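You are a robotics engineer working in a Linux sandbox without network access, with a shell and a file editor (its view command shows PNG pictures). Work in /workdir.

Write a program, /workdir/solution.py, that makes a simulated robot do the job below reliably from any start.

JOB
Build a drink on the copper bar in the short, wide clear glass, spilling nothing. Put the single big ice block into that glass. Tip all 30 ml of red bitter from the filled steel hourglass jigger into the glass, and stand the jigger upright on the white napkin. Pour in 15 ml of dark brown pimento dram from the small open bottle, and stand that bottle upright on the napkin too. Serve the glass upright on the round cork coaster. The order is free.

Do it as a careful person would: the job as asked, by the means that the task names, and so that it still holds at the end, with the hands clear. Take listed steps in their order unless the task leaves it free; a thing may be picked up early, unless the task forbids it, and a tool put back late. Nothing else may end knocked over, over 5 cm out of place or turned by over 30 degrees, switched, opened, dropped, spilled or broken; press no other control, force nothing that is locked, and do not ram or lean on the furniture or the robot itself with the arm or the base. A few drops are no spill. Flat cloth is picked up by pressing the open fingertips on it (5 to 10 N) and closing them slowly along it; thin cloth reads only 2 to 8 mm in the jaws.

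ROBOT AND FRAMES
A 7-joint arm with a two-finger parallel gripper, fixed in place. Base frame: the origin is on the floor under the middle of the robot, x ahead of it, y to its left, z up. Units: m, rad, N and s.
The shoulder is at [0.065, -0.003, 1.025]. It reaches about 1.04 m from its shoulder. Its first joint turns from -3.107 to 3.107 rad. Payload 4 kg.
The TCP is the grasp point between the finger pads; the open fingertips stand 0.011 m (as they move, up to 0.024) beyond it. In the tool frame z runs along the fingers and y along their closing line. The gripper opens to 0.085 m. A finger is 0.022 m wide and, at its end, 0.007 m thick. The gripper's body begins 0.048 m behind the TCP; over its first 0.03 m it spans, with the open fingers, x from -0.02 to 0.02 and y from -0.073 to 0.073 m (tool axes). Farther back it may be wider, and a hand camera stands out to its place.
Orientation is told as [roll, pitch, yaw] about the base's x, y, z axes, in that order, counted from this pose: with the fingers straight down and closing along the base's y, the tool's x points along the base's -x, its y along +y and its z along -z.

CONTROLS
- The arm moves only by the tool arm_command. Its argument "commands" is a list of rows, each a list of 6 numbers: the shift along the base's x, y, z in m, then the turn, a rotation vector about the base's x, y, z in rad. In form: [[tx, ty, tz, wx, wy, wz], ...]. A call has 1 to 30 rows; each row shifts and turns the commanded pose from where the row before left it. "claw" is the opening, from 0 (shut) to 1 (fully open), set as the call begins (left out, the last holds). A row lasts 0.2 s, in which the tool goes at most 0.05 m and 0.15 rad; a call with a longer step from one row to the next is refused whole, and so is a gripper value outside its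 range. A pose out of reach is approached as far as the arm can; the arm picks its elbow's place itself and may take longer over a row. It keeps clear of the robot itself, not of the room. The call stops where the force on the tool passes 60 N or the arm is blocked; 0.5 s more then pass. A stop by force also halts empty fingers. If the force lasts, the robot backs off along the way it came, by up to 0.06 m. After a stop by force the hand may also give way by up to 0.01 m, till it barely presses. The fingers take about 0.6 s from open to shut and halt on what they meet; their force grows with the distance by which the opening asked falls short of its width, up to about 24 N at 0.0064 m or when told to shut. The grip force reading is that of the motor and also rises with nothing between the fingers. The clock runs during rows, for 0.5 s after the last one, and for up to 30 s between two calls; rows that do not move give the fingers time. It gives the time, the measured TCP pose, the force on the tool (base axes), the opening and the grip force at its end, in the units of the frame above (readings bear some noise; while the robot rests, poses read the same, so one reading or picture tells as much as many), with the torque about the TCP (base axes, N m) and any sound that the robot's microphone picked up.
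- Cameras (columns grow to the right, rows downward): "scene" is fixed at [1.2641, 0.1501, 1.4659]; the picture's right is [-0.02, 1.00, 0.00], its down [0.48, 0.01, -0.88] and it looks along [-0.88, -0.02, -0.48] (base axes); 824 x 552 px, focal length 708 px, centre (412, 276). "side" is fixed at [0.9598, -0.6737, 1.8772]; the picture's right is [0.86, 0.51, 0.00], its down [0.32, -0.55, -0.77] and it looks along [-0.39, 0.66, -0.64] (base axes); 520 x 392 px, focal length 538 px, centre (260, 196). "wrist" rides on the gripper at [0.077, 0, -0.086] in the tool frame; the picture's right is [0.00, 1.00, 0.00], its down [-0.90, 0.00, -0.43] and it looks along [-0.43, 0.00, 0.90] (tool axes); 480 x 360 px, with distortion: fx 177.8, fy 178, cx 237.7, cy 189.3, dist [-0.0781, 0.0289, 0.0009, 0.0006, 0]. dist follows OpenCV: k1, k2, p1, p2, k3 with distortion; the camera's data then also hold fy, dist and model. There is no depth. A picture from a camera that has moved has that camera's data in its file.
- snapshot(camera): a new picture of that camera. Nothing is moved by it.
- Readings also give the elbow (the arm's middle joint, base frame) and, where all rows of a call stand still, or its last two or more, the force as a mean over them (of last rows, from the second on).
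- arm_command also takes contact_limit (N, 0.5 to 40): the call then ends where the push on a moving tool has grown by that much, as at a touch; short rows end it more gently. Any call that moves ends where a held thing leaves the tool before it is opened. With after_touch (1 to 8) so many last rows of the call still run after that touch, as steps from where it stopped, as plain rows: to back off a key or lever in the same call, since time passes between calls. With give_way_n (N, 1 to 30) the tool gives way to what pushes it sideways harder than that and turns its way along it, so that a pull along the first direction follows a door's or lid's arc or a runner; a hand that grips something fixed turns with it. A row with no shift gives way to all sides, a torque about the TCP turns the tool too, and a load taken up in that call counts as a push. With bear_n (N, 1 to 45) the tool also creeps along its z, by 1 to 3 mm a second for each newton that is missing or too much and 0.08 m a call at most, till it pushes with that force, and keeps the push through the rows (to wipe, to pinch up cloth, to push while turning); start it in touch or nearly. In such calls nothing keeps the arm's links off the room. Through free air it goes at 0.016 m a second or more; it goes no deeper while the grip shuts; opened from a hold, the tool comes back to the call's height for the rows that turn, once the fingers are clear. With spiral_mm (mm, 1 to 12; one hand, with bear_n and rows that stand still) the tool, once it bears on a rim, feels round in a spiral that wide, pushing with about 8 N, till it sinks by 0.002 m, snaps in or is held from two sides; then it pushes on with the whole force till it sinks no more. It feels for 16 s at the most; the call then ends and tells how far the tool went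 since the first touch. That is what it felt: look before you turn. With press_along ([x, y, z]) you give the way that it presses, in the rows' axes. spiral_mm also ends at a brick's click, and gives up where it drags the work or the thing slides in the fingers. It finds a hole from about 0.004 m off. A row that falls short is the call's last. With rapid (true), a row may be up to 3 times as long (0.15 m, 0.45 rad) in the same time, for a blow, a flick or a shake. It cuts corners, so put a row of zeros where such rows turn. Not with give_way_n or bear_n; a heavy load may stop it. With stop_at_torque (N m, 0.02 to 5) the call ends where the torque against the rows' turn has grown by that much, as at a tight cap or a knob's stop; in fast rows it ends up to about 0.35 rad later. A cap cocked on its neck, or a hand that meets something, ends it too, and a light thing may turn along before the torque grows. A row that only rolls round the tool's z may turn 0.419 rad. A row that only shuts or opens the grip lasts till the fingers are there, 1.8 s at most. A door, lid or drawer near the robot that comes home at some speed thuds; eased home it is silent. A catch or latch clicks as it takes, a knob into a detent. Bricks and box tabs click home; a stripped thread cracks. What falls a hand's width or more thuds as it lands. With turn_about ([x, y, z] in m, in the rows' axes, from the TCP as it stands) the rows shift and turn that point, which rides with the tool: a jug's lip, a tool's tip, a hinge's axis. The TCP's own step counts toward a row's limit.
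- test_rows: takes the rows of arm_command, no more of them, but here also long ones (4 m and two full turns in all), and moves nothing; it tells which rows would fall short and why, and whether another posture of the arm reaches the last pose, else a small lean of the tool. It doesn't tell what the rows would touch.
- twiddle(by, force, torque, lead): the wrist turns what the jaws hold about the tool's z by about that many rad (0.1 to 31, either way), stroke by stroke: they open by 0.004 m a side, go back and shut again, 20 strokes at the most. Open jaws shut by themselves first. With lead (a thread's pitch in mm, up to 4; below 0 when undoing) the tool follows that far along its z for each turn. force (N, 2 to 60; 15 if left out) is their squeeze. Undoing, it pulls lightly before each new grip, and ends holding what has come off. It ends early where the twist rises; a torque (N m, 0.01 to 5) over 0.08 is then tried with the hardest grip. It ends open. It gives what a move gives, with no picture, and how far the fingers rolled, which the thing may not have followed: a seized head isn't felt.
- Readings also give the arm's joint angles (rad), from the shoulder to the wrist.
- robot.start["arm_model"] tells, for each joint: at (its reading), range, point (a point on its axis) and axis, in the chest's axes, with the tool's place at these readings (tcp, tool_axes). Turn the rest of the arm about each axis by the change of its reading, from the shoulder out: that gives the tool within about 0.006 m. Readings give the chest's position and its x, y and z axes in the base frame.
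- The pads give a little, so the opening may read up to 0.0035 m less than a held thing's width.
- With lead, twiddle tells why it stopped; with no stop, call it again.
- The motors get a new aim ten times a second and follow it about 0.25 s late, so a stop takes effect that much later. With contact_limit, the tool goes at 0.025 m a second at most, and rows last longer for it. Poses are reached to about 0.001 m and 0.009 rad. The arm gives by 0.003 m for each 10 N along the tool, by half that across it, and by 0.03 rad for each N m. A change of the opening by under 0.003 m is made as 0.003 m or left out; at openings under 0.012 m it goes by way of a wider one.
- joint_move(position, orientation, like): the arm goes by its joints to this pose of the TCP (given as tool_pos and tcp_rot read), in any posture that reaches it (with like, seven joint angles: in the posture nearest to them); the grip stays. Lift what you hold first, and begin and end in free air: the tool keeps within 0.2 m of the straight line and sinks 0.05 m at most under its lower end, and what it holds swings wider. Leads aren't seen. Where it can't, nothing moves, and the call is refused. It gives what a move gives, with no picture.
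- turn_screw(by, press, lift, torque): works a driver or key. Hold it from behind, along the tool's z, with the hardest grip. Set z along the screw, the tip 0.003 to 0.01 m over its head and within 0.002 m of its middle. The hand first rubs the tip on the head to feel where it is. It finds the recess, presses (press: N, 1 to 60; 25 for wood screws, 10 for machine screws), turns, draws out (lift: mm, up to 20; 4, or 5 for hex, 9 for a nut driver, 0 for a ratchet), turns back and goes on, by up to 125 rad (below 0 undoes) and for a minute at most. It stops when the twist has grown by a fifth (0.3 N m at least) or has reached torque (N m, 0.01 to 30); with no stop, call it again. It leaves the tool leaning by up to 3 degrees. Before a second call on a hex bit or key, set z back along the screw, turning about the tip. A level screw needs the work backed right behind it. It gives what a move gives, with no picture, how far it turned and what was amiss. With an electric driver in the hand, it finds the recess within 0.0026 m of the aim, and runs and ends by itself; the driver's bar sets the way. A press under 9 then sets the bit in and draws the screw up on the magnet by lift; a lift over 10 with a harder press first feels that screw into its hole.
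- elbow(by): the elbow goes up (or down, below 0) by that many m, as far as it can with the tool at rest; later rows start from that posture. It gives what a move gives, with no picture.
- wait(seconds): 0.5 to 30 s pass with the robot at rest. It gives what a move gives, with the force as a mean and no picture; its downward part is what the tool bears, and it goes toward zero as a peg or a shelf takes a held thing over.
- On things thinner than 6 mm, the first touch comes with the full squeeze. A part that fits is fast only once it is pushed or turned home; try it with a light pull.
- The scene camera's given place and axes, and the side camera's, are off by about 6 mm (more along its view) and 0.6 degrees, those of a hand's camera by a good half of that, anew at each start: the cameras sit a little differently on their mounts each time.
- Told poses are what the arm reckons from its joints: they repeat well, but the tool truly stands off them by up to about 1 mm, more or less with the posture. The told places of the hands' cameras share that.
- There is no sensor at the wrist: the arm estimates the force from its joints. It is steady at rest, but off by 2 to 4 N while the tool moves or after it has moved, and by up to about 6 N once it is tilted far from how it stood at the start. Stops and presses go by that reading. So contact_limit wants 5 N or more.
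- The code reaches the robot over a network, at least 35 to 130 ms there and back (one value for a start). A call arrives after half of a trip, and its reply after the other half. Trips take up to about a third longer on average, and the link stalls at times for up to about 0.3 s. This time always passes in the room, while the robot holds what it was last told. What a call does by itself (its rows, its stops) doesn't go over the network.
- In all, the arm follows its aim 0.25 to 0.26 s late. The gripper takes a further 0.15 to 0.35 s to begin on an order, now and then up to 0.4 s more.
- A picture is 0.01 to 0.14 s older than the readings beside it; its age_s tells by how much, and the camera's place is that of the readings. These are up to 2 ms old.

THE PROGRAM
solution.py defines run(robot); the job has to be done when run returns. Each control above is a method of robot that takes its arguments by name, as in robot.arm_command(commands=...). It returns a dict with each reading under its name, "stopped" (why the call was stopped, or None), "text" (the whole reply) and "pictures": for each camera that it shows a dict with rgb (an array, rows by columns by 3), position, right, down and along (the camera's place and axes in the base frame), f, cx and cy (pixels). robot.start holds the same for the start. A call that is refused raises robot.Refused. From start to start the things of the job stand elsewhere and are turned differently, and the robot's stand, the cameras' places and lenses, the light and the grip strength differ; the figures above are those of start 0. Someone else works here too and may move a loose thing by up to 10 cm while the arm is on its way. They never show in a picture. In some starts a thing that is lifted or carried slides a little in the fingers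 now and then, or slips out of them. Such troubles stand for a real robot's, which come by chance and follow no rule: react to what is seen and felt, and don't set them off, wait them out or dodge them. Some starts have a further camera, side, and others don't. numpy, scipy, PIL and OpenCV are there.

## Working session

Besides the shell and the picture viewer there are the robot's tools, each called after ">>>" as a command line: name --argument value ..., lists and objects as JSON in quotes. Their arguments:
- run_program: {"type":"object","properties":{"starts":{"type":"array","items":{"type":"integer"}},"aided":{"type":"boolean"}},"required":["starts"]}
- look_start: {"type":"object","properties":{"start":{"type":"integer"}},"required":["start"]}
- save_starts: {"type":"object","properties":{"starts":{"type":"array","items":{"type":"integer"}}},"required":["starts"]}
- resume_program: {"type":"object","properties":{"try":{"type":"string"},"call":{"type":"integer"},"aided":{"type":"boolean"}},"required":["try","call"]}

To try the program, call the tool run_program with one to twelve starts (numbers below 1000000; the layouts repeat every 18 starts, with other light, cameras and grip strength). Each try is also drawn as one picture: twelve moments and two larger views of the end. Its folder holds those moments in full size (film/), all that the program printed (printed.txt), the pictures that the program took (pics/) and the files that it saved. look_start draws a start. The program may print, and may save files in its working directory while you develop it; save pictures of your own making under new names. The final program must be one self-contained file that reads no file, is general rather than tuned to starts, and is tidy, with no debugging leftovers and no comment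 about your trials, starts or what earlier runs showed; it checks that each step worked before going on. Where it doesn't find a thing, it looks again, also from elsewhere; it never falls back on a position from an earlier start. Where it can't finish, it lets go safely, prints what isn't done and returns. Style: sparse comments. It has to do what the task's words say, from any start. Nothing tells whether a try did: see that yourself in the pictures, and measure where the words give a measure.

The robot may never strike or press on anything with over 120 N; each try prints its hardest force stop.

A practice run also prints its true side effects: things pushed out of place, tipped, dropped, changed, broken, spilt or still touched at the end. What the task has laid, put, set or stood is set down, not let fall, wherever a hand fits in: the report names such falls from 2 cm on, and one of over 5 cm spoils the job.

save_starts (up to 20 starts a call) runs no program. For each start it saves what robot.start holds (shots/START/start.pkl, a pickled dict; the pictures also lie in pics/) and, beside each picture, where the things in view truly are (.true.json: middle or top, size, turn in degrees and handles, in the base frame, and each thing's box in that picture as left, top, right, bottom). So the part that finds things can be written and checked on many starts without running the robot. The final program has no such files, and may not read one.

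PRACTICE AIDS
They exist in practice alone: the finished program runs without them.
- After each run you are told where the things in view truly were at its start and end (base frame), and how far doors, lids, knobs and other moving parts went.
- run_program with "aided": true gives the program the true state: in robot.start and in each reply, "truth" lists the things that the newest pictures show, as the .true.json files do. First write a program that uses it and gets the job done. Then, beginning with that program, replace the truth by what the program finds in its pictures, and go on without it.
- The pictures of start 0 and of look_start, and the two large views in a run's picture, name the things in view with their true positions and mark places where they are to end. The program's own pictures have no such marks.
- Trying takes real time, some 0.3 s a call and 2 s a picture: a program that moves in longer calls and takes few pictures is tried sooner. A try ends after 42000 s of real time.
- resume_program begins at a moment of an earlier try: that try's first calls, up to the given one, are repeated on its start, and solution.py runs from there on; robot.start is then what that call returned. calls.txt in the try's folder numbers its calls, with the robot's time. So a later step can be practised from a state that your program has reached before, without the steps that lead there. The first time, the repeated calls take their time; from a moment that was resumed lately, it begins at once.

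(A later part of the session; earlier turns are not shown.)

View /workdir/runs/033_start419/film.png

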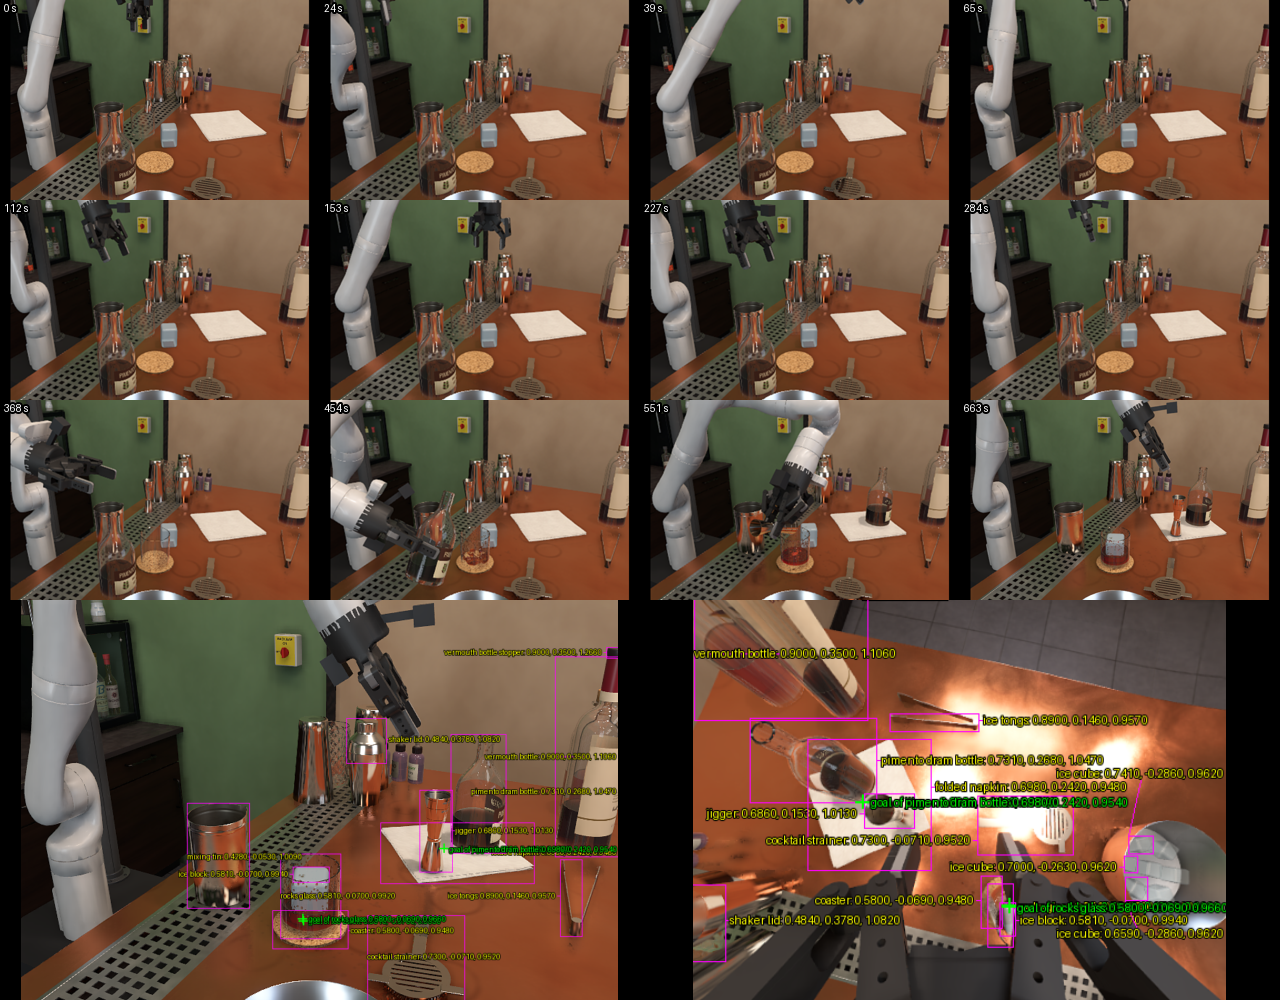

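```bash
cd /workdir && for d in runs/033_*; do echo "== $d"; cat $d/printed.txt; echo; cmp solution.py $d/solution.py; done; python -m py_compile solution.py && echo compiles; grep -n "#" solution.py | head -40; head -20 solution.py
```

```text
== runs/033_start412
The glass's floor shows about 14 ml of dram.
The drink is built and served.

== runs/033_start413
The glass's floor shows about 15 ml of dram.
The drink is built and served.

== runs/033_start414
The glass's floor shows about 16 ml of dram.
The drink is built and served.

== runs/033_start415
The glass's floor shows about 15 ml of dram.
The drink is built and served.

== runs/033_start416
The glass's floor shows about 16 ml of dram.
The drink is built and served.

== runs/033_start417
The glass's floor shows about 15 ml of dram.
The drink is built and served.

== runs/033_start418
The glass's floor shows about 16 ml of dram.
The drink is built and served.

== runs/033_start419
At the glass on the coaster: stopped in row 7: the held thing left the tool; the commanded pose is now the measured one.
The glass's floor shows about 14 ml of dram.
The drink is built and served.

== runs/033_start420
The glass's floor shows about 15 ml of dram.
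The drink is built and served.

== runs/033_start421
The glass's floor shows about 15 ml of dram.
The drink is built and served.

== runs/033_start422
The glass's floor shows about 15 ml of dram.
The drink is built and served.

== runs/033_start424
The glass's floor shows about 14 ml of dram.
The drink is built and served.

compiles
18:# ---------------------------------------------------------------- poses and kinematics
139:# ---------------------------------------------------------------- pictures
489:# ---------------------------------------------------------------- planning
496:# A leg's keys are tool poses. The hand has to keep off its posts, the load (spheres) off load_posts.
812:# ---------------------------------------------------------------- the arm
885:# ---------------------------------------------------------------- the job
887:# The dram lies in patches on the glass's floor: its tint, the rise of the mean log(red / green), and the ml for that.
892:# pitches and rolls are (cost, degrees). The fingers' last way to the thing is reach along them and rise down.
894:# The lip stays back from the glass's middle; stay keeps the foot away while the thing is still upright.
949:    # ------------------------------------------------------------ where things are
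1083:    # ------------------------------------------------------------ moves
1206:    # ------------------------------------------------------------ steps
"""Builds the drink: glass onto the coaster, pimento dram, red bitter, ice."""
import contextlib
import functools
import operator
from collections import Counter, namedtuple

import cv2
import numpy as np
from scipy import fft, ndimage
from scipy.spatial.transform import Rotation

rad = np.radians
norm = np.linalg.norm
first = operator.itemgetter(0)
UP = np.array([0.0, 0.0, 1.0])


# ---------------------------------------------------------------- poses and kinematics

def turn(vector):
```

View /workdir/runs/033_start424/film.png

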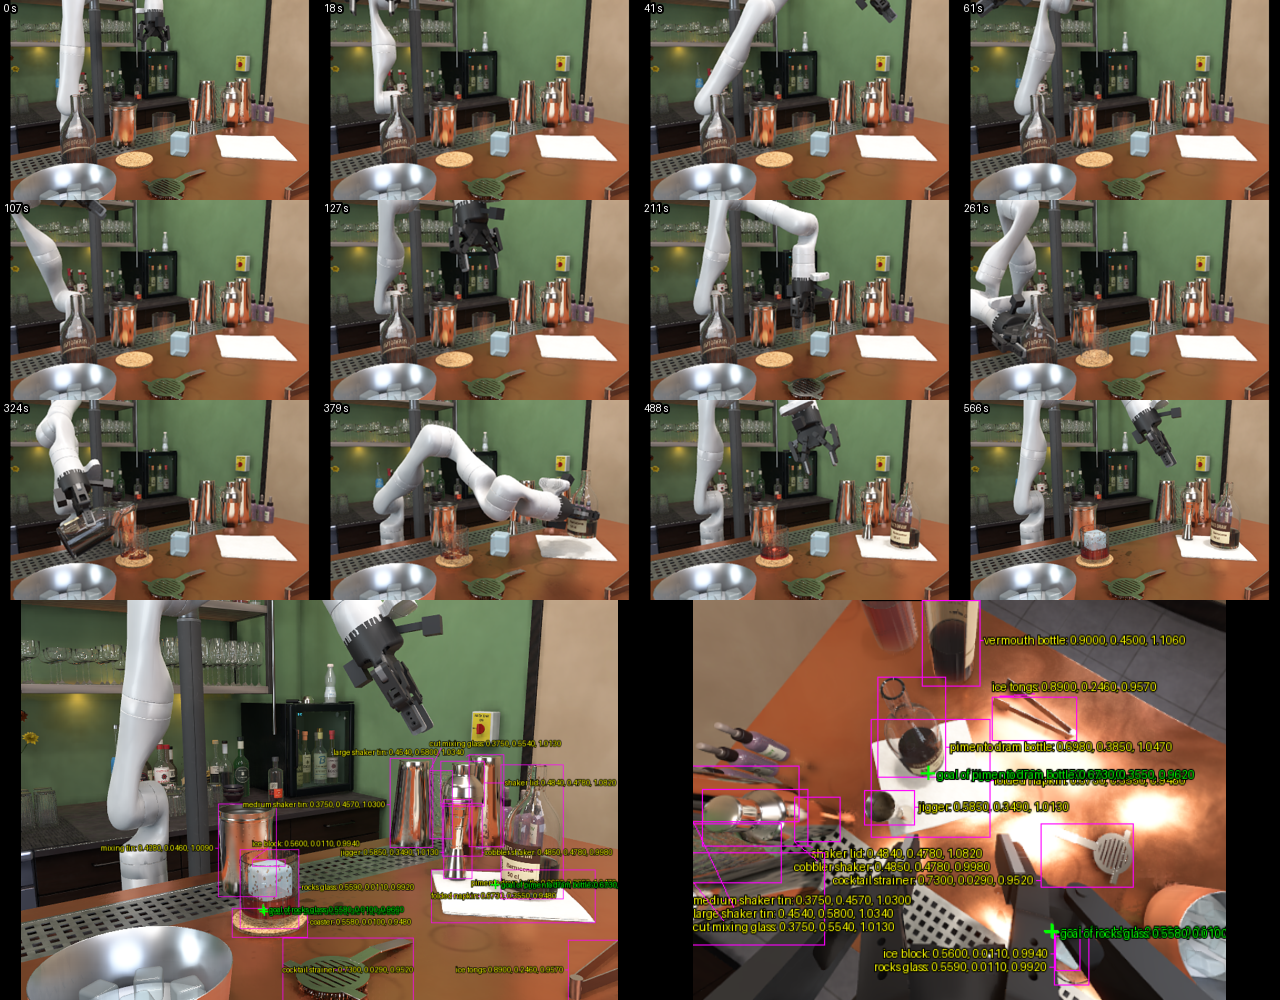

